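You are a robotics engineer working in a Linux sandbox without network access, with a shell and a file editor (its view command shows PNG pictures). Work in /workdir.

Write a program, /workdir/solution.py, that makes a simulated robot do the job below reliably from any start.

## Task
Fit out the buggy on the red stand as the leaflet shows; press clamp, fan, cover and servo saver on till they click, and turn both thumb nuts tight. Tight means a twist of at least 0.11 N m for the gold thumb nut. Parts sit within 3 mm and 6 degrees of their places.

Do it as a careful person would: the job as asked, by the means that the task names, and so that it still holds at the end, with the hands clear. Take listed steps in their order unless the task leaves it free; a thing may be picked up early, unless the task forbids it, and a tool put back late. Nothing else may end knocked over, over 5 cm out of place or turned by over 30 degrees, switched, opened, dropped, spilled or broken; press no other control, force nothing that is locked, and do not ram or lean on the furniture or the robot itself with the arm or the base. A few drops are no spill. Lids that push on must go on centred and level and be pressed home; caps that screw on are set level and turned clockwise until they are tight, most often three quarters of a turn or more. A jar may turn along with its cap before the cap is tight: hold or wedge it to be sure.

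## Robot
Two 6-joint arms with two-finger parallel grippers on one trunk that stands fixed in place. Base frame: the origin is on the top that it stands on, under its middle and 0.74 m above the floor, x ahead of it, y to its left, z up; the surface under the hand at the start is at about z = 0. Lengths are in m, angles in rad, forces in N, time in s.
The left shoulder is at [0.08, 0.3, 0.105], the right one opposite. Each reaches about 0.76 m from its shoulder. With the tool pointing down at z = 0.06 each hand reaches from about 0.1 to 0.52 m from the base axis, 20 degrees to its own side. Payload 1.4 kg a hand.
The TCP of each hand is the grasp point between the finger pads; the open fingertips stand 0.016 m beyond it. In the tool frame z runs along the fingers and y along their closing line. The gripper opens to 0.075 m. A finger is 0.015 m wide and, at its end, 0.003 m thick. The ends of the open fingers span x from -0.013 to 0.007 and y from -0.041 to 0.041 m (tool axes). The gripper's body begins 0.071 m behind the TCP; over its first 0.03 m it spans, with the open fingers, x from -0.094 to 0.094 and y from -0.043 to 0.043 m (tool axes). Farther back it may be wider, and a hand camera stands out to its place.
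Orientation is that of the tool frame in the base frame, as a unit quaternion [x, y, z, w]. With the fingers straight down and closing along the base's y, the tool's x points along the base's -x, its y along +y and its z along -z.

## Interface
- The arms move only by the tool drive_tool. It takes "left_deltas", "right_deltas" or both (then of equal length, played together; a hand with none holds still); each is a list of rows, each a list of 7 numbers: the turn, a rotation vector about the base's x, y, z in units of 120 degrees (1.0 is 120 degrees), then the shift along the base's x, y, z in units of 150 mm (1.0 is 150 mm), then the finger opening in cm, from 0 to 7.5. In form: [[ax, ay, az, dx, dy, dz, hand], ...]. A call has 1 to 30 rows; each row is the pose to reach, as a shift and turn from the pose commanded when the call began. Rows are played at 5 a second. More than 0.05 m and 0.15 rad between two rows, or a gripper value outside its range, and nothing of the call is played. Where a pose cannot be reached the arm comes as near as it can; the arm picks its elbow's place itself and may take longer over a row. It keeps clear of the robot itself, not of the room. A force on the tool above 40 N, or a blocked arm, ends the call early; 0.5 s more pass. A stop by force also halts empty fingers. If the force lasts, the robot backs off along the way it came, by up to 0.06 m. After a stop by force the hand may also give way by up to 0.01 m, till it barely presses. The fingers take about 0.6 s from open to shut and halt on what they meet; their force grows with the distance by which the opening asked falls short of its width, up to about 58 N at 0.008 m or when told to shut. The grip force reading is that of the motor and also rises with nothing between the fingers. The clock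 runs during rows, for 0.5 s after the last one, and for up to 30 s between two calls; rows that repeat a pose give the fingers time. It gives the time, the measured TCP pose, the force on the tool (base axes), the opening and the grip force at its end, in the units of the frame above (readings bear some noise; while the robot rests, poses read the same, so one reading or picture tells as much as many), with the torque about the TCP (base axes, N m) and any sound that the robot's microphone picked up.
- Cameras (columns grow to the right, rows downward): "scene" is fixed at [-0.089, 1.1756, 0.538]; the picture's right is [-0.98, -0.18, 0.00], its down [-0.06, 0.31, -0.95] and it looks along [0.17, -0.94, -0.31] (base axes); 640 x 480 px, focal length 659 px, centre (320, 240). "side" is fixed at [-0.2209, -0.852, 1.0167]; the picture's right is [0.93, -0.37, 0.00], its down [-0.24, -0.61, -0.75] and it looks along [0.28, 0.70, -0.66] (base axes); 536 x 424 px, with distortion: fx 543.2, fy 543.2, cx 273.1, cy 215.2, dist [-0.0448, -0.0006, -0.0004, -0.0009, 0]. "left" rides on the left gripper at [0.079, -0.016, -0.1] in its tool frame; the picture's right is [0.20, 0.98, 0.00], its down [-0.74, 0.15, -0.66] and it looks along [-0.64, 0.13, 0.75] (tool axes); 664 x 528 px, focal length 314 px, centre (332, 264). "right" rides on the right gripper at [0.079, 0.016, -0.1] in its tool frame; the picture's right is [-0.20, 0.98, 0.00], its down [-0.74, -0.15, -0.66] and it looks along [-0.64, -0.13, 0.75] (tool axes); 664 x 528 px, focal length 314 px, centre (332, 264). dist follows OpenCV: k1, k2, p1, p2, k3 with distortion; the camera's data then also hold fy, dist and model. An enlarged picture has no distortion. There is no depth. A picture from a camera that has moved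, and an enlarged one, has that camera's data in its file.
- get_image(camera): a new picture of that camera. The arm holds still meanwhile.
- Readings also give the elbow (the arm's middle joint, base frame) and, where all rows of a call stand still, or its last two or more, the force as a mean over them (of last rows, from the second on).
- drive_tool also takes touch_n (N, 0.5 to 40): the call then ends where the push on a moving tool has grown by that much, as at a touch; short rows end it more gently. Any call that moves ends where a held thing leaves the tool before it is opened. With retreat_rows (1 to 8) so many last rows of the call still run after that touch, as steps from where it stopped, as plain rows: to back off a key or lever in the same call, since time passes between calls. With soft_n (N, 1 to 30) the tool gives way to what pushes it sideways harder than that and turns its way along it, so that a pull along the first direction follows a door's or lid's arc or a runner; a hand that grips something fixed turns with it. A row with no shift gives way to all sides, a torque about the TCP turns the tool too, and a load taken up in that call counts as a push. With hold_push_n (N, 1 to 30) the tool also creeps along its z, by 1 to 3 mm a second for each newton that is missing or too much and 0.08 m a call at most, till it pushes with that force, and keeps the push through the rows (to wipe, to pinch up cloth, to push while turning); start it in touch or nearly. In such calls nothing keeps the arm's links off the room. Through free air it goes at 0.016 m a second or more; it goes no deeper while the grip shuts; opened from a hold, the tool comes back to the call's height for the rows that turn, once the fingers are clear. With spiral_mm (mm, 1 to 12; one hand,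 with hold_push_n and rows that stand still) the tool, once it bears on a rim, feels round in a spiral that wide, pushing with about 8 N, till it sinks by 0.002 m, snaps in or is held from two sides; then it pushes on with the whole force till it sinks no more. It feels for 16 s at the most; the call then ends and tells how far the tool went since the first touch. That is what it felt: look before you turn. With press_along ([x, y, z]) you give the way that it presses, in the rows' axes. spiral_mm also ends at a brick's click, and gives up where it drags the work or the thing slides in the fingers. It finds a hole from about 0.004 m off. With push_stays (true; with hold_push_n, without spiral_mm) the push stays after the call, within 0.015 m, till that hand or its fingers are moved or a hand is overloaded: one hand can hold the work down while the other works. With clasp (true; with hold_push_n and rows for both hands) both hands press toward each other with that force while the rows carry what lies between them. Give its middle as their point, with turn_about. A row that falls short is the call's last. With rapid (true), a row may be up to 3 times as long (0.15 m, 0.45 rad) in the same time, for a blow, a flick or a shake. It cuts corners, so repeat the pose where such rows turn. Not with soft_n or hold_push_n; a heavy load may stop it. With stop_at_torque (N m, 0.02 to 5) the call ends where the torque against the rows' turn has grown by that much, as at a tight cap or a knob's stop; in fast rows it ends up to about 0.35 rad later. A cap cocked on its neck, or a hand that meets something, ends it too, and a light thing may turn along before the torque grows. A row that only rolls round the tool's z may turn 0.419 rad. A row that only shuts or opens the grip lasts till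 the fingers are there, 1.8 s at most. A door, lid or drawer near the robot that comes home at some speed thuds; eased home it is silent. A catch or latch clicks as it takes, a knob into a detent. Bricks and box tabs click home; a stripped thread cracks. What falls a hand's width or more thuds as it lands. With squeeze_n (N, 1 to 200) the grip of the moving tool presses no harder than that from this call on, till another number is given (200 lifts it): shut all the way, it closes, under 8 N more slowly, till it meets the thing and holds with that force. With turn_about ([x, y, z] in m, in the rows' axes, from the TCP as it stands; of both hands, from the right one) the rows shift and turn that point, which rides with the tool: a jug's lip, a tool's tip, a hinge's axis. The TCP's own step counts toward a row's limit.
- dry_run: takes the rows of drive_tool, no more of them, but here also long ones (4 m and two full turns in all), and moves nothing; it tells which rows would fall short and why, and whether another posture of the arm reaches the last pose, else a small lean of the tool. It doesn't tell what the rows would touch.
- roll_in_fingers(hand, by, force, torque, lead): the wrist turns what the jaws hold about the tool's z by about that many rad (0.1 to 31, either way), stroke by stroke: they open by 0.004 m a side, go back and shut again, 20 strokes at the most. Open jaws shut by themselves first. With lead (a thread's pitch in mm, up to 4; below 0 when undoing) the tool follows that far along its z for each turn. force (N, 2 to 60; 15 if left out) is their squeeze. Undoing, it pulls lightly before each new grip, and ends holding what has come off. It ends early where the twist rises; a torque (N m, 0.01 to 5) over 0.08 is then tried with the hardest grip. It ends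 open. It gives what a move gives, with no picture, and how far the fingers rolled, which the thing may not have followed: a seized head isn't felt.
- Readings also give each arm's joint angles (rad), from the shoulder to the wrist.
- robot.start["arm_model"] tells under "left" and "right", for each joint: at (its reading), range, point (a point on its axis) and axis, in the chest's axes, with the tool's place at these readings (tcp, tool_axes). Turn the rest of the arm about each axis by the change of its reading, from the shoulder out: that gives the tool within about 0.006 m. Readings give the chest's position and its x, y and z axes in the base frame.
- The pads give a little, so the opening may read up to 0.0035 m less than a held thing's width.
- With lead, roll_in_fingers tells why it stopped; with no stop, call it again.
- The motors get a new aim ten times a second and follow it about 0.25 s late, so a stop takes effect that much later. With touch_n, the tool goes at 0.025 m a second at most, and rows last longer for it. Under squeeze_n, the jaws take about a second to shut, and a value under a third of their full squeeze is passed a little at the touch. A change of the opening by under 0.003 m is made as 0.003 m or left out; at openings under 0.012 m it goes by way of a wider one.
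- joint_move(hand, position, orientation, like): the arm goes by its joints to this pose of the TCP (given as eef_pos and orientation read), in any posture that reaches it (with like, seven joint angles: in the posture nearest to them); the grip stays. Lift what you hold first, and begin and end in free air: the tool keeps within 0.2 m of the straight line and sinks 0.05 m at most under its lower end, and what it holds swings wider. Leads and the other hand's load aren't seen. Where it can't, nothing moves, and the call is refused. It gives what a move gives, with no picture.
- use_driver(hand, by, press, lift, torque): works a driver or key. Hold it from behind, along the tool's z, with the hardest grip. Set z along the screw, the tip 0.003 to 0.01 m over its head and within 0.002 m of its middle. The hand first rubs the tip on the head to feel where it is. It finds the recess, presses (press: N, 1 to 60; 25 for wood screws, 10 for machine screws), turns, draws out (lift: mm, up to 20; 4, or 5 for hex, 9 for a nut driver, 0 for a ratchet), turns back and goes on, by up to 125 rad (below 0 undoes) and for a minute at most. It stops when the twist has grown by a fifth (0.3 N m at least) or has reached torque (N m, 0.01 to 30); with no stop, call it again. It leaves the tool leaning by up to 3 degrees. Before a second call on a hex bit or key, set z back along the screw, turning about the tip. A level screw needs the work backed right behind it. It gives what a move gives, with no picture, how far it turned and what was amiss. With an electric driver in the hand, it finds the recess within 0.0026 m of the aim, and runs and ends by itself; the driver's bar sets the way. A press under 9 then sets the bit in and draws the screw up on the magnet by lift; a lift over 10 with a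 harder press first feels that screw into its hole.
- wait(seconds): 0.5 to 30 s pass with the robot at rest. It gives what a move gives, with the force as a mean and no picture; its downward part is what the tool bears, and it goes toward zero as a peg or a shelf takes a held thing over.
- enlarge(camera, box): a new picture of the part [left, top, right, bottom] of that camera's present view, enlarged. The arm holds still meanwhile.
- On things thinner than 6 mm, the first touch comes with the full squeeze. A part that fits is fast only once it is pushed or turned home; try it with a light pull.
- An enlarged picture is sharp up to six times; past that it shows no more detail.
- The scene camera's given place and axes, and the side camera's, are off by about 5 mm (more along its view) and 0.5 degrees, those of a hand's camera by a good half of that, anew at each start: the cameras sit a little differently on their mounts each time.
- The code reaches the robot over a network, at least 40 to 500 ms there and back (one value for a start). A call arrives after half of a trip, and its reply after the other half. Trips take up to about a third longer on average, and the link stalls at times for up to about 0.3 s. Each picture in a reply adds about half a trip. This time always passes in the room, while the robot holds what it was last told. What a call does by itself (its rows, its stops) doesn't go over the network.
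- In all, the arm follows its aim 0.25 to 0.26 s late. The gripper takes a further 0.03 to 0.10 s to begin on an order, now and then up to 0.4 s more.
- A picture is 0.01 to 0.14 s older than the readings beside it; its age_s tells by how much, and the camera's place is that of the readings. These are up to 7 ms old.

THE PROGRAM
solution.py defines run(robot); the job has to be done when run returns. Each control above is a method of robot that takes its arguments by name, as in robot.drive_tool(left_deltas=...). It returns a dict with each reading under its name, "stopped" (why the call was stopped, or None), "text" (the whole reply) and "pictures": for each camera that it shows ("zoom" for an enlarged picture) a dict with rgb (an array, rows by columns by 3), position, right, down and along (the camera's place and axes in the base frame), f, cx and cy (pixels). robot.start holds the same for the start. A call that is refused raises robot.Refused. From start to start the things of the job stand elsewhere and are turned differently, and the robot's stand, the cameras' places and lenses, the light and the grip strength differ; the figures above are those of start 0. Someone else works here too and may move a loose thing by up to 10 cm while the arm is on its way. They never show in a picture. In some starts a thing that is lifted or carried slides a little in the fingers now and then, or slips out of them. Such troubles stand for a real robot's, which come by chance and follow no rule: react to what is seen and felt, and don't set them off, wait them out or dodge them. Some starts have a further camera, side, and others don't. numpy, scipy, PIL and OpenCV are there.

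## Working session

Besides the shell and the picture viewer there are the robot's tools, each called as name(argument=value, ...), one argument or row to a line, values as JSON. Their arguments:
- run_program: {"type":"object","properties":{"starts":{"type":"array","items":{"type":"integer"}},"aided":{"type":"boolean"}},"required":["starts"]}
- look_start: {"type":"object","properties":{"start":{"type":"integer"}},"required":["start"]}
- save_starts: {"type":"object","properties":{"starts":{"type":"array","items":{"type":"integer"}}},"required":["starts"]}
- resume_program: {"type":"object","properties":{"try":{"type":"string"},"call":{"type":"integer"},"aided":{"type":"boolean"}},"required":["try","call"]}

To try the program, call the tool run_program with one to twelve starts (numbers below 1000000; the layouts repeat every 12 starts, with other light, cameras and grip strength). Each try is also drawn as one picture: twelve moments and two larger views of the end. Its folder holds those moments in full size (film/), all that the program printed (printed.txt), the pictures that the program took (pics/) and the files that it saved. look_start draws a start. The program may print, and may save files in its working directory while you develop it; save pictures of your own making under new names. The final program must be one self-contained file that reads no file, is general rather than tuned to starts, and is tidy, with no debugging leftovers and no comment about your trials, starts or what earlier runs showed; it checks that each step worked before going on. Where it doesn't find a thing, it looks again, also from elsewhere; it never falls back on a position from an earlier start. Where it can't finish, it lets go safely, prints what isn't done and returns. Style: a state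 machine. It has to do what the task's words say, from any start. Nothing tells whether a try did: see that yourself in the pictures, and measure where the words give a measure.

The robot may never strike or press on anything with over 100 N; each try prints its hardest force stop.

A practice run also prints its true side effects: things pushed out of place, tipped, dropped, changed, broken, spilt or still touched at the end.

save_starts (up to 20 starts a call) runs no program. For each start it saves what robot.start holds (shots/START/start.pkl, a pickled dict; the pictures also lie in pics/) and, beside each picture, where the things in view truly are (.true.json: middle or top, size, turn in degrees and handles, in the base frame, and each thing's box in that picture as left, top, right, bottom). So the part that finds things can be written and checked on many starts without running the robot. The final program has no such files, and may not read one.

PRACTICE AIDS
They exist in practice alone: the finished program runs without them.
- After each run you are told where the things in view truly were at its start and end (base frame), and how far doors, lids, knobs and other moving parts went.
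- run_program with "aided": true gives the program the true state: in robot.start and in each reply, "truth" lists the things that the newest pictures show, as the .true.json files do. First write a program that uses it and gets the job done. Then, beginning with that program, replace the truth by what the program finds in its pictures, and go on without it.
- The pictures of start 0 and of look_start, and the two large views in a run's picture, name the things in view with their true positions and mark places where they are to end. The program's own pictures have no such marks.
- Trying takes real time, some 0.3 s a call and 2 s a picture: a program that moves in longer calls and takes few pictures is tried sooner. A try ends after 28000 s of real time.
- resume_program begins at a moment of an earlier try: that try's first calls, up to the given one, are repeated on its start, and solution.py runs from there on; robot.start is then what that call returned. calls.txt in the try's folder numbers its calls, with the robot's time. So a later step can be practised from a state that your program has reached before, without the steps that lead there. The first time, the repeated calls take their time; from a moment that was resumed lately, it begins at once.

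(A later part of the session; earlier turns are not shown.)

```bash
cd /workdir; cat solution.py; cat dev/r.py src/devlog.py src/devtruth.py dev/dry.py dev/f1.py dev/truths.py dev/g1.py dev/s1.py dev/ck.py dev/l.py dev/m.py
```

```text
import sys; sys.path.insert(0,'/workdir/dev')
from r import *
def run(robot):
    L=LogLink(robot);A={h:Arm(L,h) for h in HANDS};b=Bench(A);O=inv(BB(start_no()));D=[];devlog.PICS=False
    for a in A.values(): a.origin=O
    T=b.table=Table(O)
    def keep(s):
        v=s.views[0];m=b.screens(s.arm,s.q,s.camera,v);T.count_look(s.camera,v,m)
        D.append(dict(hand=s.arm.hand,q=s.q,camera=s.camera,located=s.located,mask=m,n=len(L.log),rgb=np.uint8(v.rgb+.5),gap=s.gap))
        note('wanted',(np.clip(2-T.looks,0,2)[T.zone]**2).sum()/4,(T.looks[T.zone]<.3).sum(),T.zone.sum())
    try:
        for a in list(A.values())[::-1]:
            for s in calibrate(b,a,5): keep(s)
        for a in A.values():
            for k in range(6):
                w=np.clip(2-T.looks,0,2)[T.zone]**2/4;P=T.cells[T.zone]+Z*.006
                g,q=best_view(b,a,P[w>0],w[w>0],[.25,.33,.42],[30,45,60,75,88]);note('gain',g)
                if g<40: break
                b.travel(a,q);s=a.look();fit_buggy(b,s);keep(s)
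    except Exception: traceback.print_exc(file=devlog.F)
    pickle.dump(dict(D=D,truth=list(L.seen.values()),bench=b),open('survey.pkl','wb'));L.save()
"""experiment runner: logging link, checkpoints, aided survey"""
import sys,os,pickle,time,copyreg,glob,traceback
sys.path[:0]=['/workdir/src','/workdir/dev']
import devlog
from s10_finder import *
from devtruth import *
from f1 import BB
from x import true_parts
np.set_printoptions(precision=4,suppress=True,linewidth=170)
def kind_named(n): return next(k for k in KIT if k.name==n)
copyreg.pickle(Kind,lambda k:(kind_named,(k.name,)))
def start_no(): return int(os.getcwd().split('start')[-1])
def nolink(): return None
class LogLink(Link):
    def __init__(s,robot,n=0):
        super().__init__(robot);s.log=[None]*n;s.seen={};s.truth=None;s.chassis=BB(start_no());s.take(robot.start)
        devlog.LINK=s;devlog.F=open('out.txt','w');devlog.T0=time.time()
    def __reduce__(s): return nolink,()
    def take(s,r):
        if r.get('truth'):
            s.truth=r['truth']
            for t in s.truth:
                if kind_of(t): s.seen[t['name'],tuple(t['centre']) if 'gold' in t['name'] else 0]=t
                if t['name']=='buggy chassis': s.chassis=flat(*t['centre'][:2],0,(t['yaw']+90)*DEG)@flat(0,-.009)
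    def call(s,name,**k):
        t=time.time();r=super().call(name,**k);s.take(r)
        s.log.append(dict(n=len(s.log)+1,name=name,args=k,r={a:b for a,b in r.items() if a!='pictures'},dt=time.time()-t))
        if r.get('heard') or r.get('stopped'): note('   HEARD',r.get('heard'),r.get('stopped'))
        if 'out of reach' in r['text']: note('   REACH',r['text'].split('as far as the arm can')[1].split('\n')[0])
        return r
    def save(s): pickle.dump(s.log,open('log.pkl','wb'))
def checkpoint(L,state,tag=''):
    L.call('wait',seconds=.5);pickle.dump(state,open(f'ck{len(L.log)}.pkl','wb'));note('CHECKPOINT',tag)
def restore(robot,path):
    n=int(path.split('ck')[-1]);L=LogLink(robot,n);b=pickle.load(open(glob.glob('/workdir/runs/'+path.replace('/','_*/')+'.pkl')[0],'rb'))
    for a in getattr(b,'bench',b).arms.values(): a.link=L
    return L,b
def fresh(robot,hands=HANDS):
    L=LogLink(robot);A={h:Arm(L,h) for h in HANDS};b=Bench(A)
    for a in A.values(): a.origin=inv(BB(start_no()))
    for h in hands: calibrate(b,A[h])
    b.parts=sorted([Part(k,w) for k,w in true_parts(list(L.seen.values()),start_no())],key=lambda p:KIT.index(p.kind))
    note([p.kind.name for p in b.parts]);return L,b
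def opts(b,p,where,seated=False): return [Options(b.planned_space(a,p),p.kind,where,seated) for a in b.arms.values()]
def lean(h): return round(np.degrees(np.arccos(min(1,-h.tool[2,2]))))
def fetch(b,p,seat):
    """takes the part up, by way of staging; gives the hand and the hold at the seat"""
    for n in range(5):
        first,last,direct=next_move(b,p,opts(b,p,p.where),opts(b,p,seat,True))
        note('MOVE',p.kind.name,first.arm.hand,first.cost,lean(first),'>',last.cost,lean(last),direct or last.where[:2,3]*1000,'tip',apply(first.grasp,TIP)*1000,'w',first.width*1000)
        h=Hand(b,first.arm);h.take(p,first)
        if direct: return h,last
        h.put_down(last)
def part(b,kind): return next(p for p in b.parts if p.kind is kind and p.seat is None)
def done(h,hold):
    p=h.arm.load;p.where=p.seat=flat(*p.kind.seats[np.argmin([norm((s-hold.where)[:3,3]) for s in p.kind.seats])][:3,3],yaw_of(hold.where));h.leave(hold.gap,hold.open_way)
    s=h.arm.look([None,zoom_on(h.arm,corners_round(p.kind,p.where,.02))]);fit_buggy(h.bench,s)
    f=fit_part(h.bench,s,p,[.002]*3+[.03]*3);versus(p,s.camera@f.where)
from s11_job import *
class Aided(Job):
    stop=None;marks=('choose','seat')
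    def entering(s,state):
        n=state.__name__
        if s.stop and s.stop(s,n): checkpoint(devlog.LINK,(s.__dict__,n),f'{n} {s.step}');return None
        if n in s.marks and not getattr(s,'resumed',0): checkpoint(devlog.LINK,(s.__dict__,n),f'{n} {s.step}')
        s.resumed=0;return state
    def locate(s):
        for a in s.bench.arms.values(): a.origin=inv(BB(start_no()))
        for a in s.bench.arms.values(): calibrate(s.bench,a)
        return s.search
    def search(s):
        L=devlog.LINK;b=s.bench
        if b.parts:
            a=s.hand.arm;a.look([None]);T=L.truth
        else: T=list(L.seen.values())
        for k,w in true_parts(T,start_no()):
            if sum(p.kind is k for p in b.parts)<len(k.seats) and all(p.kind is not k or norm(p.middle-w[:3,3])>.015 for p in b.parts): b.parts.append(Part(k,w));note('found',k.name,w[:3,3]*1000)
        if not any(p.kind is STEPS[s.step][0] for p in b.parts): return None
        return s.choose
def go_on(robot,path=None,stop=None,cls=Aided,step=None):
    """runs the job from a checkpoint ('013/ck45') or from the start"""
    if path:
        n=int(path.split('ck')[-1]);L=LogLink(robot,n);D=pickle.load(open(glob.glob('/workdir/runs/'+path.replace('/','_*/')+'.pkl')[0],'rb'))
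        if isinstance(D,Bench): job=cls.__new__(cls);job.bench=D;job.step=job.setbacks=0;name='choose'
        else: job=cls.__new__(cls);job.__dict__.update(D[0] if isinstance(D[0],dict) else D[0].__dict__);name=D[1]
        for a in job.bench.arms.values(): a.link=L
        job.resumed=1
        if step is not None: job.step=step
    else: L=LogLink(robot);job=cls(L);name='locate'
    cls.stop=staticmethod(stop) if stop else None
    try: job.run(getattr(job,name))
    except Exception: traceback.print_exc(file=devlog.F)
    finally: L.save()
    return job
"""development log: note() goes to out.txt in the run's folder, show() saves a fit"""
import numpy as np, time, sys
F=None;LINK=None;T0=time.time();PICS=True
def fmt(v):
    if isinstance(v,np.ndarray) and v.ndim==0: v=v.item()
    if isinstance(v,np.ndarray): return '['+' '.join(fmt(x) for x in v)+']'
    if isinstance(v,(float,np.floating)): return f'{v:.2f}'.rstrip('0').rstrip('.') if abs(v)<3 else f'{v:.1f}'
    return str(v)
def count(): return len(LINK.log) if LINK else 0
def note(*a):
    if F: print(count(),f'{time.time()-T0:.0f}s',*map(fmt,a),file=F,flush=True)
def show(fit,tag=''):
    if F and F is not sys.stdout and PICS and fit.matches:
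        import cv2
        from t2 import drawfit,bright
        v=fit.matches[-1][0].view
        cv2.imwrite(f'fit{count():04d}{tag.replace(" ","_")}.jpg',drawfit(bright(v.rgb),fit,v),[1,80])
"""truth from aided runs, for the development log only"""
from s7_grasps import *
import devlog
KEY={'silver':MOTOR,'clamp':CLAMP,'orange':CONTROLLER,'fan':FAN,'purple':RECEIVER,'clear':COVER,'banded':SERVO,'saver':SAVER,'pack':PACK,'strap':STRAP,'gold':NUT}
MID={MOTOR:(4.6,0,18),CLAMP:(0,0,17),CONTROLLER:(0,0,11.5),FAN:(0,0,5.5),RECEIVER:(0,0,8),COVER:(0,0,9.5),SERVO:(0,0,21),SAVER:(0,8.5,6),PACK:(0,0,12),STRAP:(0,0,7),NUT:(0,0,6)}
def kind_of(t): return next((v for n,v in KEY.items() if n in t['name']),None) if 'size' in t else None
def versus(part,where):
    """believed middle minus true middle, in the chassis' frame"""
    L=devlog.LINK
    if not L or not getattr(L,'truth',None): return
    m=apply(where,np.array(MID[part.kind])*MM);O=inv(L.chassis)
    c=[(apply(O,t['centre']),t) for t in L.truth if kind_of(t) is part.kind]
    if c:
        p,t=min(c,key=lambda x:norm(x[0]-m));yaw=t['yaw']+(0 if part.kind is MOTOR else 90)-yaw_of(L.chassis)/DEG
        note('   truth',part.kind.name,'at',p*1000,'yaw',wrap(yaw,360.),'tilt',t.get('tilt'),'| error',(m-p)*1000,wrap(yaw_of(where)/DEG-yaw,360/part.kind.turns))
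def nut_truth(arc):
    L=devlog.LINK
    if not L or not getattr(L,'truth',None): return ''
    c=[(apply(inv(L.chassis),t['centre']),t) for t in L.truth if kind_of(t) is NUT]
    if not c: return ''
    p,t=min(c,key=lambda x:norm(x[0]-arc[0][:3,3]));return f"truth {(p*1000).round()} yaw {t['yaw']} tilt {t.get('tilt')}"
"""runs solution.py against a start's saved readings till its first call, to catch slips of the pen"""
import sys,os,pickle
i=sys.argv[1];os.makedirs(f'/tmp/dry_start{i}',exist_ok=True);os.chdir(f'/tmp/dry_start{i}')
class R:
    Refused=KeyError;start=pickle.load(open(f'/workdir/shots/{int(i)%12}/start.pkl','rb'))
    def __getattr__(s,n): print('first call:',n);sys.stdout.flush();os._exit(0)
g={};exec(open('/workdir/solution.py').read(),g);g['run'](R());print(open('out.txt').read() if os.path.exists('out.txt') else '')
from t2 import *
BC={0:(.27,.054),1:(.32,.304),2:(.27,.054),3:(.32,.054),4:(.27,.054),5:(.32,.204),6:(.32,.104),7:(.32,.304),8:(.32,.104),9:(.27,.054),10:(.27,.054),11:(.27,.054)}
def BB(i): return flat(BC[i%12][0],BC[i%12][1]-.009)
def undist(p):
    if p.get('dist') is None: return p
    K=np.array([[p['f'],0,p['cx']-.5],[0,p['fy'],p['cy']-.5],[0,0,1]]);q=dict(p);q['rgb']=cv2.undistort(p['rgb'],K,p['dist']);return q
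def wire(im,p,solids,M,s,col=(0,255,0)):
    sh=Shape(solids);v=View(p);W=inv(camT(p))@M
    for (a,b),sharp,n in zip(sh.edges,sh.sharp,sh.normals):
        f=n@(inv(W)[:3,3]-sh.corners[a])>0
        if not sharp and f[0]==f[1]: continue
        P=apply(W,sh.corners[[a,b]])
        if P[:,2].min()<.05: continue
        u=((v.project(P)+.5)*s).astype(int);cv2.line(im,tuple(map(int,u[0])),tuple(map(int,u[1])),col,1)
FURN=[prism('any',[(220,0),(345,265),(420,0)],1,-190,210),block('any',(146,266),(-463,-343),(0,76)),block('any',(-110,100),(-480,-335),(0,30)),block('any',(-400,420),(-900,350),(-1,0))]
ROB=[disc('any',2,95,0,35,(-10,0)),rod('any',(-10,0,50),(-200,0,550),36)]+mirrored([block('any',(24,96),(200,400),(0,4)),disc('any',2,76,0,140,(60,300))],1)
if __name__=='__main__':
    exec(sys.argv[1]);ims=[]
    for i,c in L:
        p=undist(load(f'shots/{i}/pics/000_{c}.png'));s=960/p['rgb'].shape[1];im=bright(p['rgb'],s)
        wire(im,p,FURN,BB(i),s);wire(im,p,ROB,np.eye(4),s,(0,0,255))
        st=pickle.load(open(f'shots/{i}/start.pkl','rb'))
        for h in HANDS:
            F=link_frames(h,readq(st,h));u=(View(p).project(apply(inv(camT(p)),np.array([f[:3,3] for f in F])))*s).astype(np.int32);cv2.polylines(im,[u],False,(255,0,255),1)
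        ims.append(im)
    mont(ims,'pics/a.png',2,960)
import json,glob,os
def truths(i):
    T={}
    for f in glob.glob(f'/workdir/shots/{i}/pics/*.true.json'):
        d=json.load(open(f));d=d if isinstance(d,list) else d.get('things',d)
        for t in d: T[t['name'],tuple(t['centre']) if 'gold' in t['name'] else 0]=t
    return list(T.values())
STARTS=sorted(int(os.path.basename(os.path.dirname(f))) for f in glob.glob('/workdir/shots/*/start.pkl'))
from x import *
from s7_grasps import *
import json
class Fake:
    def __init__(s,st): s.start=st
def truth_of(i):
    T={}
    for f in glob.glob(f'/workdir/shots/{i}/pics/*.true.json'):
        for t in json.load(open(f))['things']:
            if 'size' in t: T[t['name'],tuple(t['centre'])]=t
    return list(T.values())
def bench_of(i):
    st=pickle.load(open(f'/workdir/shots/{i}/start.pkl','rb'));L=Link(Fake(st));A={h:Arm(L,h) for h in HANDS}
    for a in A.values(): a.origin=inv(BB(i))
    b=Bench(A);b.parts=[Part(k,w) for k,w in true_parts(truth_of(i),i)];b.parts.sort(key=lambda p:KIT.index(p.kind));return b
def opts(b,p,where,seated=False): return [Options(b.planned_space(a,p),p.kind,where,seated) for a in b.arms.values()]
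def lean(h): return round(np.degrees(np.arccos(min(1,-h.tool[2,2]))))
def bring(b,p,goals):
    s=''
    for n in range(4):
        m=next_move(b,p,opts(b,p,p.where),goals())
        if m is None: return s+' NO MOVE',None
        s+=f' [{m[0].arm.hand[0]} {m[0].cost:.1f}/{lean(m[0])} > {m[1].cost:.1f}/{lean(m[1])}'+(']' if m[2] else f' at {(m[1].where[:2,3]*1000).round()}]')
        if m[2]: return s,m[1]
        p.where=resting(p.kind,m[1].where)
    return s+' LOOP',None
def graspable(b,p): return min(cheapest(o.costs,o.hold)[0] for o in opts(b,p,p.where))
if __name__=='__main__':
  for i in eval(sys.argv[1]):
    b=bench_of(i);nuts=0;print('layout',i);strap=next(p for p in b.parts if p.kind is STRAP)
    for p in b.parts:
        t=time.time();seat=p.kind.seats[nuts if p.kind is NUT else 0];nuts+=p.kind is NUT;s=''
        for q in [p] if p.kind is not STRAP else [q for q in b.parts if q.kind is NUT]:
          for n in range(3):
            if graspable(b,q)<WORST_HOLD: break
            ch=strokes(b,q,strap)[:90]
            if not ch: s+=' NO STROKE';break
            r,h=bring(b,strap,lambda:[Sweeps(b.planned_space(a,strap),q,ch) for a in b.arms.values()]);s+=f' RAKE {q.kind.name} {(q.middle[:2]*1000).round()}'+r
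            if h is None: break
            q.where=shifted(q.where,h.shift-unit(h.shift)*.006);s+=f' to {(q.middle[:2]*1000).round()}'
        r,h=bring(b,p,lambda:opts(b,p,seat,True))
        print(f'  {p.kind.name[:8]:8s}',s+r,f'{time.time()-t:.0f}s',flush=True)
        if p.kind is not NUT or 1: p.where=seat
"""s1.py RUN: the survey's pictures with masks"""
from r import *
from mont import mont
S=pickle.load(open(glob.glob(f'/workdir/runs/{sys.argv[1]}_*/survey.pkl')[0],'rb'));ims=[]
for d in S['D']:
    im=d['rgb'][...,::-1].copy();cv2.drawContours(im,cv2.findContours(d['mask'],cv2.RETR_LIST,cv2.CHAIN_APPROX_SIMPLE)[0],-1,(0,255,0),1);ims.append(im)
mont(ims,'pics/a.png',4,480)
"""offline loading of a checkpoint: ck('025/ck376') -> job-like object with a still link"""
from r import *
class Still:
    def __init__(s,state): s.state=state;s.clicks=0
def ck(path):
    f=glob.glob('/workdir/runs/'+path.replace('/','_*/')+'.pkl')[0];D=pickle.load(open(f,'rb'));n=int(path.split('ck')[-1])
    log=pickle.load(open(os.path.dirname(f)+'/log.pkl','rb'));job=Aided.__new__(Aided)
    if isinstance(D,Bench): job.bench=D
    else: job.__dict__.update(D[0] if isinstance(D[0],dict) else D[0].__dict__)
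    for a in job.bench.arms.values(): a.link=Still(log[n-1]['r'])
    return job
"""l.py RUN A B names... : readings and truth for calls A..B"""
import pickle,sys,glob
L=pickle.load(open(glob.glob(f'/workdir/runs/{sys.argv[1]}_*')[0]+'/log.pkl','rb'));h=sys.argv[4]
for e in L[int(sys.argv[2])-1:int(sys.argv[3])]:
    r=e['r'];T=[(t['centre'],t.get('yaw'),t.get('tilt')) for n in sys.argv[5:] for t in r.get('truth',[]) if n in t['name']]
    print(e['n'],e['name'][:5],r.get(h+'_eef_pos'),r.get(h+'_opening'),r.get(h+'_force'),r.get('heard',''),str(T).replace(', ',' '))
import sys,glob,cv2
sys.path.insert(0,'/workdir/dev')
from mont import mont
n=int(sys.argv[1]);fs=sys.argv[2:];ims=[]
for f in fs:
    im=cv2.imread(f);cv2.putText(im,f.split('/')[-1][:24],(5,22),0,.7,(0,255,255),2);ims.append(im)
mont(ims,'/workdir/pics/a.png',n,min(664,1920//n))
```

View /workdir/pics/layouts.png

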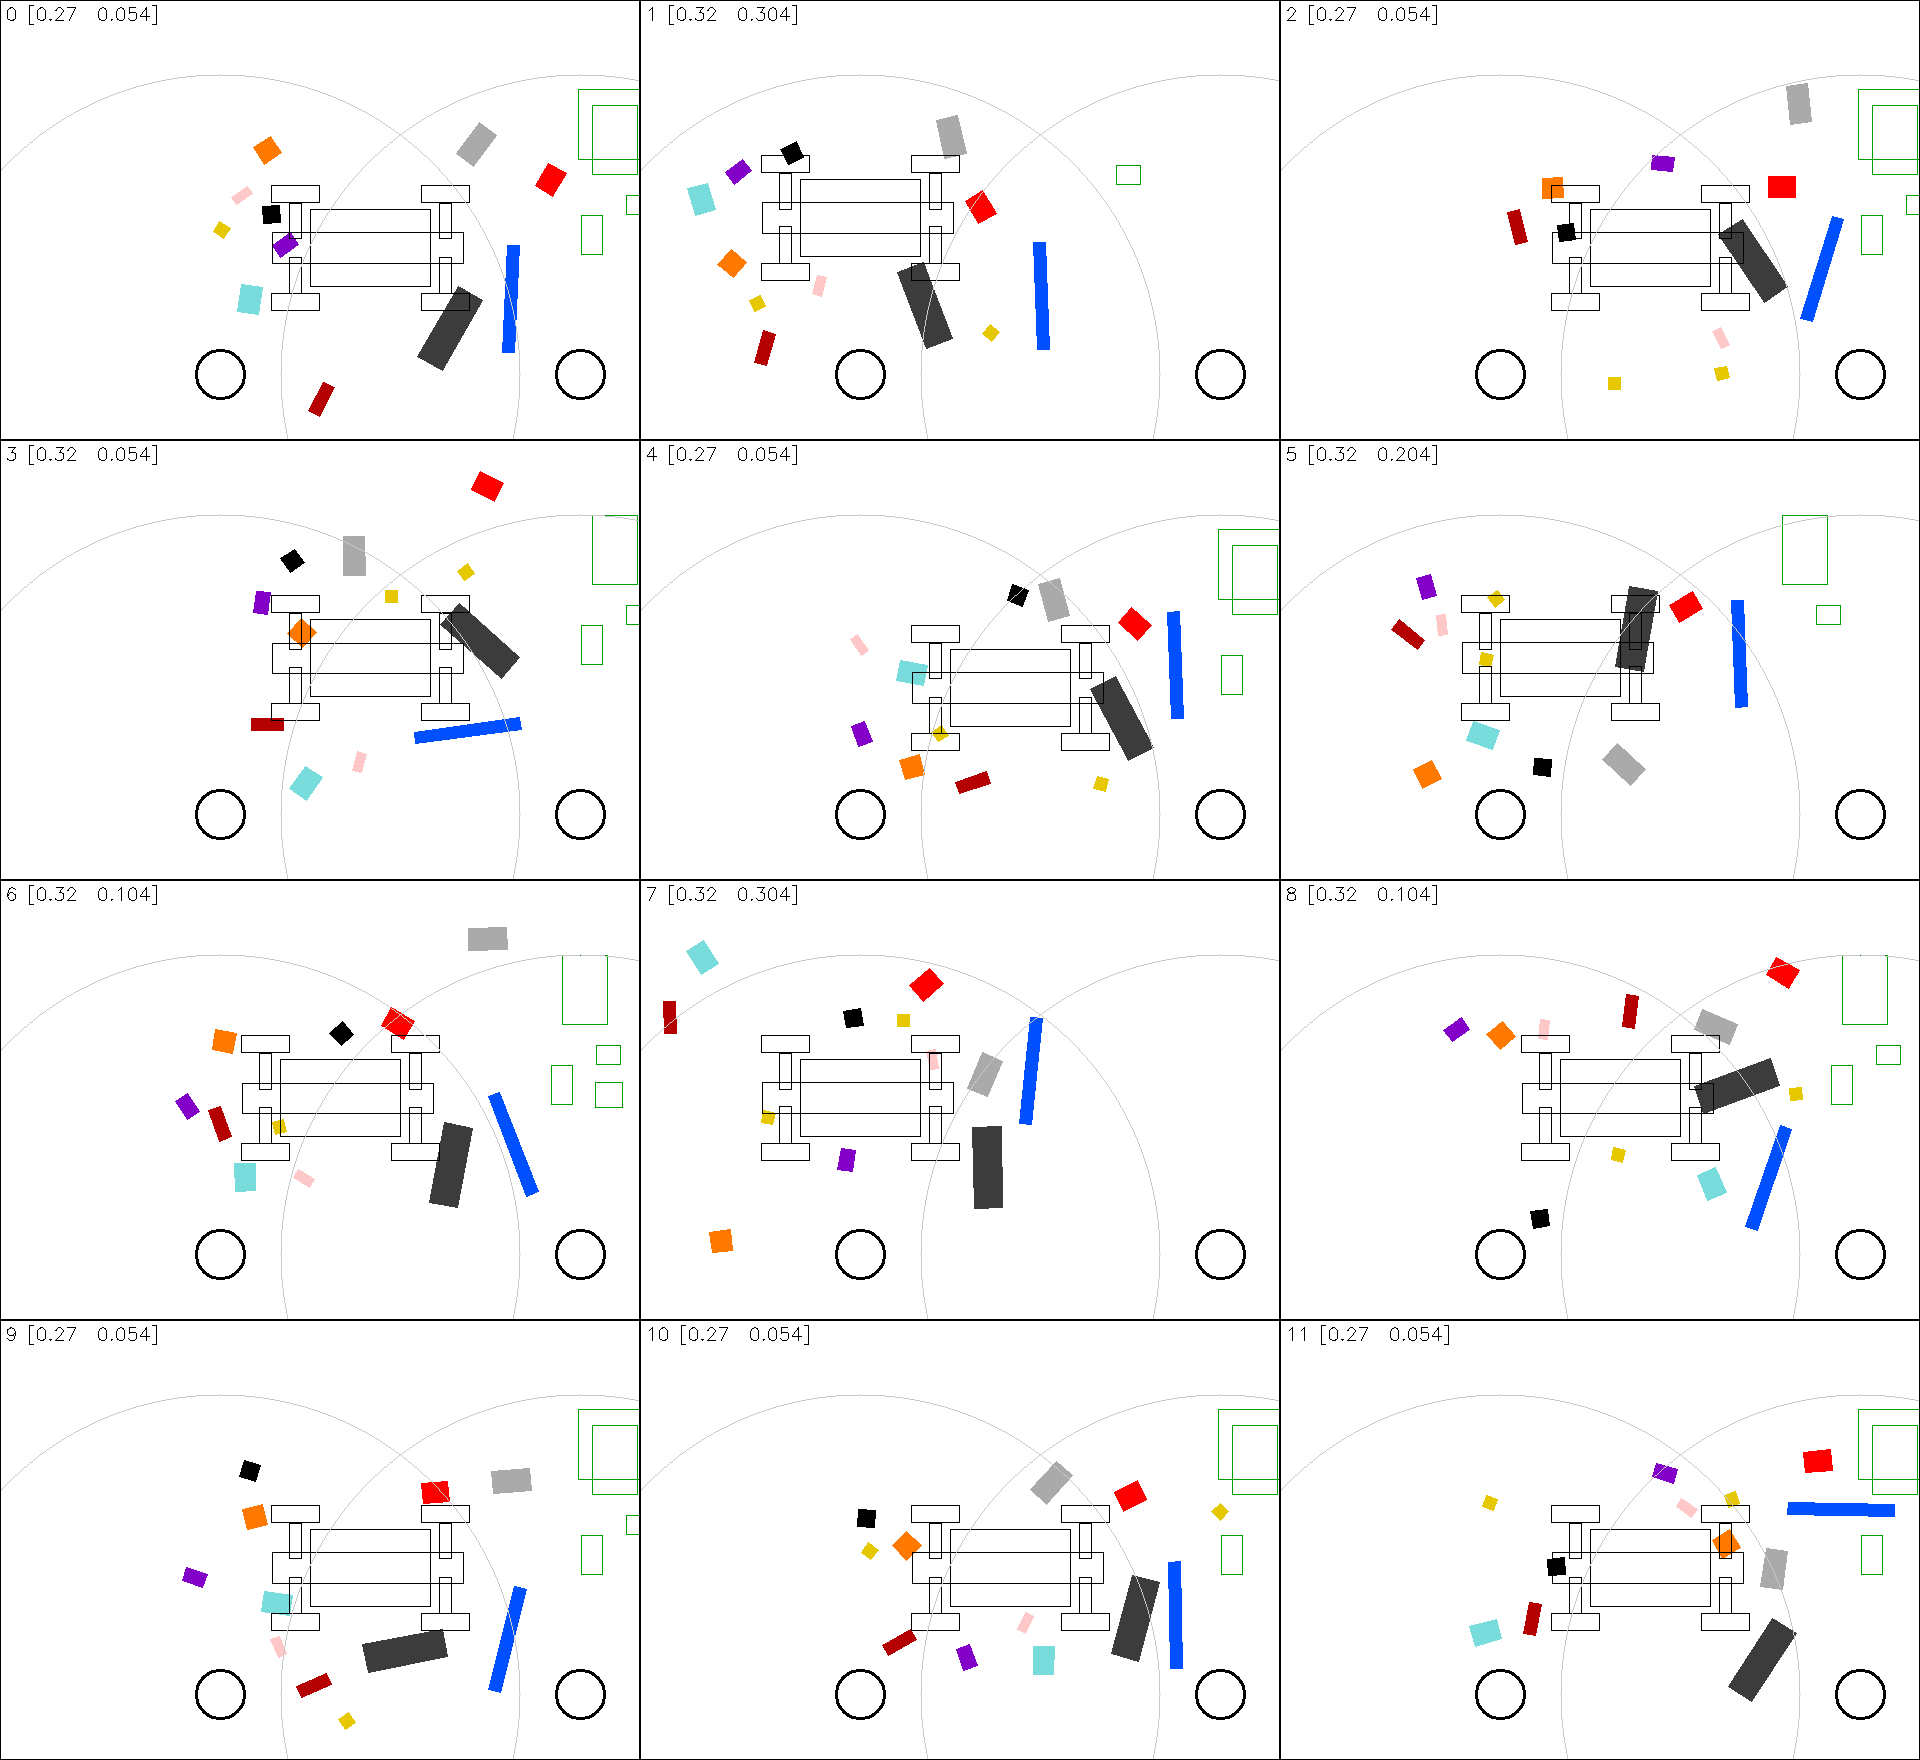

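run_program(
  starts=[14,15,16,17,18,19],
  aided=true,
)

```text
start 14: the program ran to its end; ended at 133 s after 55 calls; force stops 0; side effects: none; picture: runs/031_start14/film.png
truly, at the start (base frame, m): silver buggy motor middle [0.51, -0.198, 0.018], turned 6.0 degrees; orange speed controller middle [0.37, 0.212, 0.012], turned -88.0 degrees; purple receiver middle [0.411, 0.029, 0.008], turned -6.0 degrees; red banded servo middle [0.305, 0.271, 0.021], turned 104.0 degrees; long stick pack middle [0.249, -0.122, 0.012], turned 34.0 degrees; blue battery strap middle [0.235, -0.237, 0.007], turned -17.0 degrees; red finned motor clamp middle [0.372, -0.17, 0.013], turned 90.0 degrees; black cooling fan middle [0.296, 0.189, 0.006], turned 7.0 degrees; clear receiver cover middle [0.362, 0.132, 0.01], turned -166.0 degrees; white servo saver middle [0.12, -0.069, 0.006], turned -152.0 degrees; gold thumb nut middle [0.061, -0.07, 0.006], turned -77.0 degrees; gold thumb nut middle [0.044, 0.109, 0.006], turned 3.0 degrees; club address label middle [0.45, -0.358, 0.075], turned -90.0 degrees; label feeder middle [0.476, -0.358, 0.038], turned -90.0 degrees; front right buggy wheel middle [0.357, 0.175, 0.062], turned to -0.0 degrees (shut 0.0, open 360.0); boxed shocks middle [0.292, -0.32, 0.011], turned -90.0 degrees
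truly, at the end (base frame, m): silver buggy motor middle [0.51, -0.198, 0.018], turned 6.0 degrees; orange speed controller middle [0.37, 0.212, 0.012], turned -88.0 degrees; purple receiver middle [0.411, 0.029, 0.008], turned -6.0 degrees; red banded servo middle [0.305, 0.271, 0.021], turned 104.0 degrees; long stick pack middle [0.249, -0.122, 0.012], turned 34.0 degrees; blue battery strap middle [0.235, -0.237, 0.007], turned -17.0 degrees; red finned motor clamp middle [0.372, -0.17, 0.013], turned 90.0 degrees; black cooling fan middle [0.296, 0.189, 0.006], turned 7.0 degrees; clear receiver cover middle [0.362, 0.132, 0.01], turned -166.0 degrees; white servo saver middle [0.12, -0.069, 0.006], turned -152.0 degrees; gold thumb nut middle [0.061, -0.07, 0.006], turned -77.0 degrees; gold thumb nut middle [0.044, 0.109, 0.006], turned 3.0 degrees; rear left buggy wheel middle [0.183, -0.085, 0.062], turned to -0.0 degrees (shut 0.0, open 360.0); buggy chassis middle [0.27, 0.054, 0.076], turned -90.0 degrees; front left buggy wheel middle [0.183, 0.175, 0.062], turned to -0.0 degrees (shut 0.0, open 360.0); rear right buggy wheel middle [0.357, -0.085, 0.062], turned to -0.0 degrees (shut 0.0, open 360.0)
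truly, parts that move: front right buggy wheel turns from 0 (shut) to 360 (open) degrees: -0 at the start, -0 to -0 on the way, -0 at the end; rear left buggy wheel turns from 0 (shut) to 360 (open) degrees: -0 at the start, -0 to -0 on the way, -0 at the end; rear right buggy wheel turns from 0 (shut) to 360 (open) degrees: -0 at the start, -0 to -0 on the way, -0 at the end; front left buggy wheel turns from 0 (shut) to 360 (open) degrees: -0 at the start, -0 to -0 on the way, -0 at the end; brown spares carton left bottom flap turns from 90 (shut) to 0 (open) degrees: 0 at the start, 0 to 0 on the way, 0 at the end; brown spares carton left wall turns from 90 (shut) to 0 (open) degrees: 2 at the start, 2 to 2 on the way, 2 at the end; brown spares carton front bottom flap turns from 90 (shut) to 0 (open) degrees: 0 at the start, 0 to 0 on the way, 0 at the end

start 15: the program ran to its end; ended at 121 s after 51 calls; force stops 0; side effects: none; picture: runs/031_start15/film.png
truly, at the start (base frame, m): silver buggy motor middle [0.49, 0.076, 0.018], turned -179.0 degrees; orange speed controller middle [0.362, 0.163, 0.012], turned -133.0 degrees; purple receiver middle [0.412, 0.23, 0.008], turned -97.0 degrees; red banded servo middle [0.209, 0.221, 0.021], turned -179.0 degrees; long stick pack middle [0.348, -0.134, 0.012], turned 48.0 degrees; blue battery strap middle [0.199, -0.113, 0.007], turned 98.0 degrees; red finned motor clamp middle [0.606, -0.146, 0.013], turned 64.0 degrees; black cooling fan middle [0.482, 0.179, 0.006], turned -144.0 degrees; clear receiver cover middle [0.111, 0.157, 0.01], turned 55.0 degrees; white servo saver middle [0.146, 0.067, 0.006], turned 165.0 degrees; gold thumb nut middle [0.423, 0.015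, 0.006], turned 0.0 degrees; gold thumb nut middle [0.463, -0.11, 0.006], turned -52.0 degrees; boxed shocks middle [0.342, -0.32, 0.011], turned -90.0 degrees; club address label middle [0.5, -0.358, 0.075], turned -90.0 degrees; front right buggy wheel middle [0.407, 0.175, 0.062], turned to -0.0 degrees (shut 0.0, open 360.0); boxed bearings middle [0.392, -0.398, 0.012], turned -90.0 degrees
truly, at the end (base frame, m): silver buggy motor middle [0.49, 0.076, 0.018], turned -179.0 degrees; orange speed controller middle [0.362, 0.163, 0.012], turned -133.0 degrees; purple receiver middle [0.412, 0.23, 0.008], turned -97.0 degrees; red banded servo middle [0.209, 0.221, 0.021], turned -179.0 degrees; long stick pack middle [0.348, -0.134, 0.012], turned 48.0 degrees; blue battery strap middle [0.199, -0.113, 0.007], turned 98.0 degrees; red finned motor clamp middle [0.606, -0.146, 0.013], turned 64.0 degrees; black cooling fan middle [0.482, 0.179, 0.006], turned -144.0 degrees; clear receiver cover middle [0.111, 0.157, 0.01], turned 55.0 degrees; white servo saver middle [0.146, 0.067, 0.006], turned 165.0 degrees; gold thumb nut middle [0.423, 0.015, 0.006], turned 0.0 degrees; gold thumb nut middle [0.463, -0.11, 0.006], turned -52.0 degrees; rear right buggy wheel middle [0.407, -0.085, 0.062], turned to -0.0 degrees (shut 0.0, open 360.0); boxed shocks middle [0.342, -0.32, 0.011], turned -90.0 degrees; rear left buggy wheel middle [0.233, -0.085, 0.062], turned to -0.0 degrees (shut 0.0, open 360.0); boxed motor middle [0.245, -0.32, 0.02], turned -90.0 degrees
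truly, parts that move: front right buggy wheel turns from 0 (shut) to 360 (open) degrees: -0 at the start, -0 to -0 on the way, -0 at the end; rear left buggy wheel turns from 0 (shut) to 360 (open) degrees: -0 at the start, -0 to -0 on the way, -0 at the end; rear right buggy wheel turns from 0 (shut) to 360 (open) degrees: -0 at the start, -0 to -0 on the way, -0 at the end; front left buggy wheel turns from 0 (shut) to 360 (open) degrees: -0 at the start, -0 to -0 on the way, -0 at the end; brown spares carton left wall turns from 90 (shut) to 0 (open) degrees: 2 at the start, 2 to 2 on the way, 2 at the end; brown spares carton left top flap turns from 90 (shut) to 0 (open) degrees: 0 at the start, 0 to 0 on the way, 0 at the end; brown spares carton left bottom flap turns from 90 (shut) to 0 (open) degrees: 0 at the start, 0 to 0 on the way, 0 at the end

start 16: the program ran to its end; ended at 129 s after 52 calls; force stops 0; side effects: none; picture: runs/031_start16/film.png
truly, at the start (base frame, m): silver buggy motor middle [0.417, -0.024, 0.018], turned -165.0 degrees; orange speed controller middle [0.138, 0.213, 0.012], turned -74.0 degrees; purple receiver middle [0.193, 0.297, 0.008], turned 110.0 degrees; red banded servo middle [0.112, 0.112, 0.021], turned 19.0 degrees; long stick pack middle [0.219, -0.136, 0.012], turned -152.0 degrees; blue battery strap middle [0.308, -0.226, 0.007], turned 2.0 degrees; red finned motor clamp middle [0.377, -0.158, 0.013], turned -132.0 degrees; black cooling fan middle [0.424, 0.037, 0.006], turned 70.0 degrees; clear receiver cover middle [0.295, 0.213, 0.01], turned -12.0 degrees; white servo saver middle [0.342, 0.301, 0.006], turned 34.0 degrees; gold thumb nut middle [0.194, 0.167, 0.006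], turned -55.0 degrees; gold thumb nut middle [0.11, -0.102, 0.006], turned 74.0 degrees; club address label middle [0.45, -0.358, 0.075], turned -90.0 degrees; label feeder middle [0.476, -0.358, 0.038], turned -90.0 degrees; front right buggy wheel middle [0.357, 0.175, 0.062], turned to -0.0 degrees (shut 0.0, open 360.0); boxed shocks middle [0.292, -0.32, 0.011], turned -90.0 degrees
truly, at the end (base frame, m): silver buggy motor middle [0.417, -0.024, 0.018], turned -165.0 degrees; orange speed controller middle [0.138, 0.213, 0.012], turned -74.0 degrees; purple receiver middle [0.193, 0.297, 0.008], turned 110.0 degrees; red banded servo middle [0.112, 0.112, 0.021], turned 19.0 degrees; long stick pack middle [0.219, -0.136, 0.012], turned -152.0 degrees; blue battery strap middle [0.308, -0.226, 0.007], turned 2.0 degrees; red finned motor clamp middle [0.377, -0.158, 0.013], turned -132.0 degrees; black cooling fan middle [0.424, 0.037, 0.006], turned 70.0 degrees; clear receiver cover middle [0.295, 0.213, 0.01], turned -12.0 degrees; white servo saver middle [0.342, 0.301, 0.006], turned 34.0 degrees; gold thumb nut middle [0.194, 0.167, 0.006], turned -55.0 degrees; gold thumb nut middle [0.11, -0.102, 0.006], turned 74.0 degrees; front left buggy wheel middle [0.183, 0.175, 0.062], turned to -0.0 degrees (shut 0.0, open 360.0); buggy chassis middle [0.27, 0.054, 0.076], turned -90.0 degrees; rear left buggy wheel middle [0.183, -0.085, 0.062], turned to -0.0 degrees (shut 0.0, open 360.0); front right buggy wheel middle [0.357, 0.175, 0.062], turned to -0.0 degrees (shut 0.0, open 360.0)
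truly, parts that move: front right buggy wheel turns from 0 (shut) to 360 (open) degrees: -0 at the start, -0 to -0 on the way, -0 at the end; rear left buggy wheel turns from 0 (shut) to 360 (open) degrees: -0 at the start, -0 to -0 on the way, -0 at the end; rear right buggy wheel turns from 0 (shut) to 360 (open) degrees: -0 at the start, -0 to -0 on the way, -0 at the end; front left buggy wheel turns from 0 (shut) to 360 (open) degrees: -0 at the start, -0 to -0 on the way, -0 at the end; brown spares carton left bottom flap turns from 90 (shut) to 0 (open) degrees: 0 at the start, 0 to 0 on the way, 0 at the end; brown spares carton left wall turns from 90 (shut) to 0 (open) degrees: 2 at the start, 2 to 2 on the way, 2 at the end; brown spares carton front bottom flap turns from 90 (shut) to 0 (open) degrees: 0 at the start, 0 to 0 on the way, 0 at the end

start 17: the program ran to its end; ended at 154 s after 56 calls; force stops 0; side effects: none; picture: runs/031_start17/film.png
truly, at the start (base frame, m): silver buggy motor middle [0.143, 0.093, 0.018], turned -133.0 degrees; orange speed controller middle [0.126, 0.421, 0.012], turned 117.0 degrees; purple receiver middle [0.438, 0.422, 0.008], turned 106.0 degrees; red banded servo middle [0.359, 0.453, 0.021], turned 141.0 degrees; long stick pack middle [0.368, 0.073, 0.012], turned -10.0 degrees; blue battery strap middle [0.327, -0.099, 0.007], turned 2.0 degrees; red finned motor clamp middle [0.405, -0.01, 0.013], turned 121.0 degrees; black cooling fan middle [0.138, 0.229, 0.006], turned 86.0 degrees; clear receiver cover middle [0.191, 0.328, 0.01], turned 161.0 degrees; white servo saver middle [0.375, 0.396, 0.006], turned 6.0 degrees; gold thumb nut middle [0.317, 0.323, 0.006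], turned -103.0 degrees; gold thumb nut middle [0.419, 0.306, 0.006], turned 128.0 degrees; front right buggy wheel middle [0.407, 0.325, 0.062], turned to -0.2 degrees (shut 0.0, open 360.0); boxed bearings middle [0.392, -0.248, 0.012], turned -90.0 degrees; buggy chassis middle [0.32, 0.204, 0.076], turned -90.0 degrees; club address label middle [0.5, -0.208, 0.075], turned -90.0 degrees
truly, at the end (base frame, m): silver buggy motor middle [0.143, 0.093, 0.018], turned -133.0 degrees; orange speed controller middle [0.126, 0.421, 0.012], turned 117.0 degrees; purple receiver middle [0.438, 0.422, 0.008], turned 106.0 degrees; red banded servo middle [0.359, 0.453, 0.021], turned 141.0 degrees; long stick pack middle [0.368, 0.073, 0.012], turned -10.0 degrees; blue battery strap middle [0.327, -0.099, 0.007], turned 2.0 degrees; red finned motor clamp middle [0.405, -0.01, 0.013], turned 121.0 degrees; black cooling fan middle [0.138, 0.229, 0.006], turned 86.0 degrees; clear receiver cover middle [0.191, 0.328, 0.01], turned 161.0 degrees; white servo saver middle [0.375, 0.396, 0.006], turned 6.0 degrees; gold thumb nut middle [0.317, 0.323, 0.006], turned -103.0 degrees; gold thumb nut middle [0.419, 0.306, 0.006], turned 128.0 degrees; club address label middle [0.5, -0.208, 0.075], turned -90.0 degrees; boxed bearings middle [0.392, -0.248, 0.012], turned -90.0 degrees; boxed pinions middle [0.325, -0.248, 0.01], turned -90.0 degrees; boxed shocks middle [0.342, -0.17, 0.011], turned -90.0 degrees
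truly, parts that move: front right buggy wheel turns from 0 (shut) to 360 (open) degrees: -0.2 at the start, -0.2 to -0.2 on the way, -0.2 at the end; brown spares carton left top flap turns from 90 (shut) to 0 (open) degrees: 0 at the start, 0 to 0 on the way, 0 at the end; rear left buggy wheel turns from 0 (shut) to 360 (open) degrees: -0 at the start, -0 to -0 on the way, -0 at the end; rear right buggy wheel turns from 0 (shut) to 360 (open) degrees: -0 at the start, -0 to -0 on the way, -0 at the end; front left buggy wheel turns from 0 (shut) to 360 (open) degrees: -0 at the start, -0 to -0 on the way, -0 at the end; brown spares carton back bottom flap turns from 90 (shut) to 0 (open) degrees: 0 at the start, 0 to 0 on the way, 0 at the end; brown spares carton back wall turns from 90 (shut) to 0 (open) degrees: 178 at the start, 178 to 178 on the way, 178 at the end; brown spares carton front bottom flap turns from 90 (shut) to 0 (open) degrees: 0 at the start, 0 to 0 on the way, 0 at the end

start 18: the program ran to its end; ended at 127 s after 53 calls; force stops 0; side effects: none; picture: runs/031_start18/film.png
truly, at the start (base frame, m): silver buggy motor middle [0.585, -0.146, 0.018], turned -88.0 degrees; orange speed controller middle [0.414, 0.293, 0.012], turned 170.0 degrees; purple receiver middle [0.306, 0.354, 0.008], turned 123.0 degrees; red banded servo middle [0.277, 0.3, 0.021], turned 110.0 degrees; long stick pack middle [0.208, -0.085, 0.012], turned -11.0 degrees; blue battery strap middle [0.243, -0.189, 0.007], turned 21.0 degrees; red finned motor clamp middle [0.444, 0.004, 0.013], turned 58.0 degrees; black cooling fan middle [0.427, 0.097, 0.006], turned 42.0 degrees; clear receiver cover middle [0.188, 0.258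, 0.01], turned -89.0 degrees; white servo saver middle [0.186, 0.16, 0.006], turned 58.0 degrees; gold thumb nut middle [0.272, 0.201, 0.006], turned 105.0 degrees; front right buggy wheel middle [0.407, 0.225, 0.062], turned to -0.0 degrees (shut 0.0, open 360.0); club address label middle [0.5, -0.308, 0.075], turned -90.0 degrees; boxed bearings middle [0.392, -0.348, 0.012], turned -90.0 degrees; boxed shocks middle [0.342, -0.27, 0.011], turned -90.0 degrees; boxed pinions middle [0.325, -0.348, 0.01], turned -90.0 degrees
truly, at the end (base frame, m): silver buggy motor middle [0.585, -0.146, 0.018], turned -88.0 degrees; orange speed controller middle [0.414, 0.293, 0.012], turned 170.0 degrees; purple receiver middle [0.306, 0.354, 0.008], turned 123.0 degrees; red banded servo middle [0.277, 0.3, 0.021], turned 110.0 degrees; long stick pack middle [0.208, -0.085, 0.012], turned -11.0 degrees; blue battery strap middle [0.243, -0.189, 0.007], turned 21.0 degrees; red finned motor clamp middle [0.444, 0.004, 0.013], turned 58.0 degrees; black cooling fan middle [0.427, 0.097, 0.006], turned 42.0 degrees; clear receiver cover middle [0.188, 0.258, 0.01], turned -89.0 degrees; white servo saver middle [0.186, 0.16, 0.006], turned 58.0 degrees; gold thumb nut middle [0.329, -0.023, 0.006], turned -46.0 degrees; gold thumb nut middle [0.272, 0.201, 0.006], turned 105.0 degrees; rear right buggy wheel middle [0.407, -0.035, 0.062], turned to -0.0 degrees (shut 0.0, open 360.0); boxed shocks middle [0.342, -0.27, 0.011], turned -90.0 degrees; rear left buggy wheel middle [0.233, -0.035, 0.062], turned to -0.0 degrees (shut 0.0, open 360.0); boxed motor middle [0.245, -0.27, 0.02], turned -90.0 degrees
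truly, parts that move: front right buggy wheel turns from 0 (shut) to 360 (open) degrees: -0 at the start, -0 to -0 on the way, -0 at the end; rear left buggy wheel turns from 0 (shut) to 360 (open) degrees: -0 at the start, -0 to -0 on the way, -0 at the end; rear right buggy wheel turns from 0 (shut) to 360 (open) degrees: -0 at the start, -0 to -0 on the way, -0 at the end; front left buggy wheel turns from 0 (shut) to 360 (open) degrees: -0 at the start, -0 to -0 on the way, -0 at the end; brown spares carton left bottom flap turns from 90 (shut) to 0 (open) degrees: 0 at the start, 0 to 0 on the way, 0 at the end; brown spares carton front bottom flap turns from 90 (shut) to 0 (open) degrees: 0 at the start, 0 to 0 on the way, 0 at the end; brown spares carton left wall turns from 90 (shut) to 0 (open) degrees: 2 at the start, 2 to 2 on the way, 2 at the end; brown spares carton back bottom flap turns from 90 (shut) to 0 (open) degrees: 0 at the start, 0 to 0 on the way, 0 at the end

start 19: the program ran to its end; ended at 123 s after 48 calls; force stops 0; side effects: none; picture: runs/031_start19/film.png
truly, at the start (base frame, m): silver buggy motor middle [0.359, 0.091, 0.018], turned 157.0 degrees; orange speed controller middle [0.081, 0.531, 0.012], turned 8.0 degrees; purple receiver middle [0.217, 0.322, 0.008], turned 81.0 degrees; red banded servo middle [0.454, 0.617, 0.021], turned -88.0 degrees; long stick pack middle [0.204, 0.087, 0.012], turned 1.0 degrees; blue battery strap middle [0.365, 0.015, 0.007], turned -6.0 degrees; red finned motor clamp middle [0.509, 0.189, 0.013], turned 132.0 degrees; black cooling fan middle [0.453, 0.311, 0.006], turned 99.0 degrees; clear receiver cover middle [0.554, 0.563, 0.01], turned 123.0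 degrees; white servo saver middle [0.384, 0.179, 0.006], turned -169.0 degrees; gold thumb nut middle [0.287, 0.453, 0.006], turned -101.0 degrees; gold thumb nut middle [0.45, 0.227, 0.006], turned 0.0 degrees; buggy chassis middle [0.32, 0.304, 0.076], turned -90.0 degrees; brown spares carton left top flap middle [0.414, -0.285, 0.008], turned to 0.0 degrees (shut 90.0, open 0.0); brown spares carton front top flap middle [0.418, -0.315, 0.002], turned to 0.0 degrees (shut 90.0, open 0.0); brown spares carton left wall middle [0.332, -0.285, 0.008], turned to 2.0 degrees (shut 90.0, open 0.0)
truly, at the end (base frame, m): silver buggy motor middle [0.359, 0.091, 0.018], turned 157.0 degrees; orange speed controller middle [0.081, 0.531, 0.012], turned 8.0 degrees; purple receiver middle [0.217, 0.322, 0.008], turned 81.0 degrees; red banded servo middle [0.454, 0.617, 0.021], turned -88.0 degrees; long stick pack middle [0.204, 0.087, 0.012], turned 1.0 degrees; blue battery strap middle [0.365, 0.015, 0.007], turned -6.0 degrees; red finned motor clamp middle [0.509, 0.189, 0.013], turned 132.0 degrees; black cooling fan middle [0.453, 0.311, 0.006], turned 99.0 degrees; clear receiver cover middle [0.554, 0.563, 0.01], turned 123.0 degrees; white servo saver middle [0.384, 0.179, 0.006], turned -169.0 degrees; gold thumb nut middle [0.287, 0.453, 0.006], turned -101.0 degrees; gold thumb nut middle [0.45, 0.227, 0.006], turned 0.0 degrees; rear left buggy wheel middle [0.233, 0.165, 0.062], turned to -0.0 degrees (shut 0.0, open 360.0); boxed motor middle [0.245, -0.07, 0.02], turned -90.0 degrees; front left buggy wheel middle [0.233, 0.425, 0.062], turned to -0.0 degrees (shut 0.0, open 360.0); buggy chassis middle [0.32, 0.304, 0.076], turned -90.0 degrees
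truly, parts that move: brown spares carton left top flap turns from 90 (shut) to 0 (open) degrees: 0 at the start, 0 to 0 on the way, 0 at the end; brown spares carton front top flap turns from 90 (shut) to 0 (open) degrees: 0 at the start, 0 to 0 on the way, 0 at the end; brown spares carton left wall turns from 90 (shut) to 0 (open) degrees: 2 at the start, 2 to 2 on the way, 2 at the end; rear left buggy wheel turns from 0 (shut) to 360 (open) degrees: -0 at the start, -0 to -0 on the way, -0 at the end; rear right buggy wheel turns from 0 (shut) to 360 (open) degrees: -0 at the start, -0 to -0 on the way, -0 at the end; front left buggy wheel turns from 0 (shut) to 360 (open) degrees: -0 at the start, -0 to -0 on the way, -0 at the end; brown spares carton back bottom flap turns from 90 (shut) to 0 (open) degrees: 0 at the start, 0 to 0 on the way, 0 at the end; brown spares carton back wall turns from 90 (shut) to 0 (open) degrees: 178 at the start, 178 to 178 on the way, 178 at the end
```

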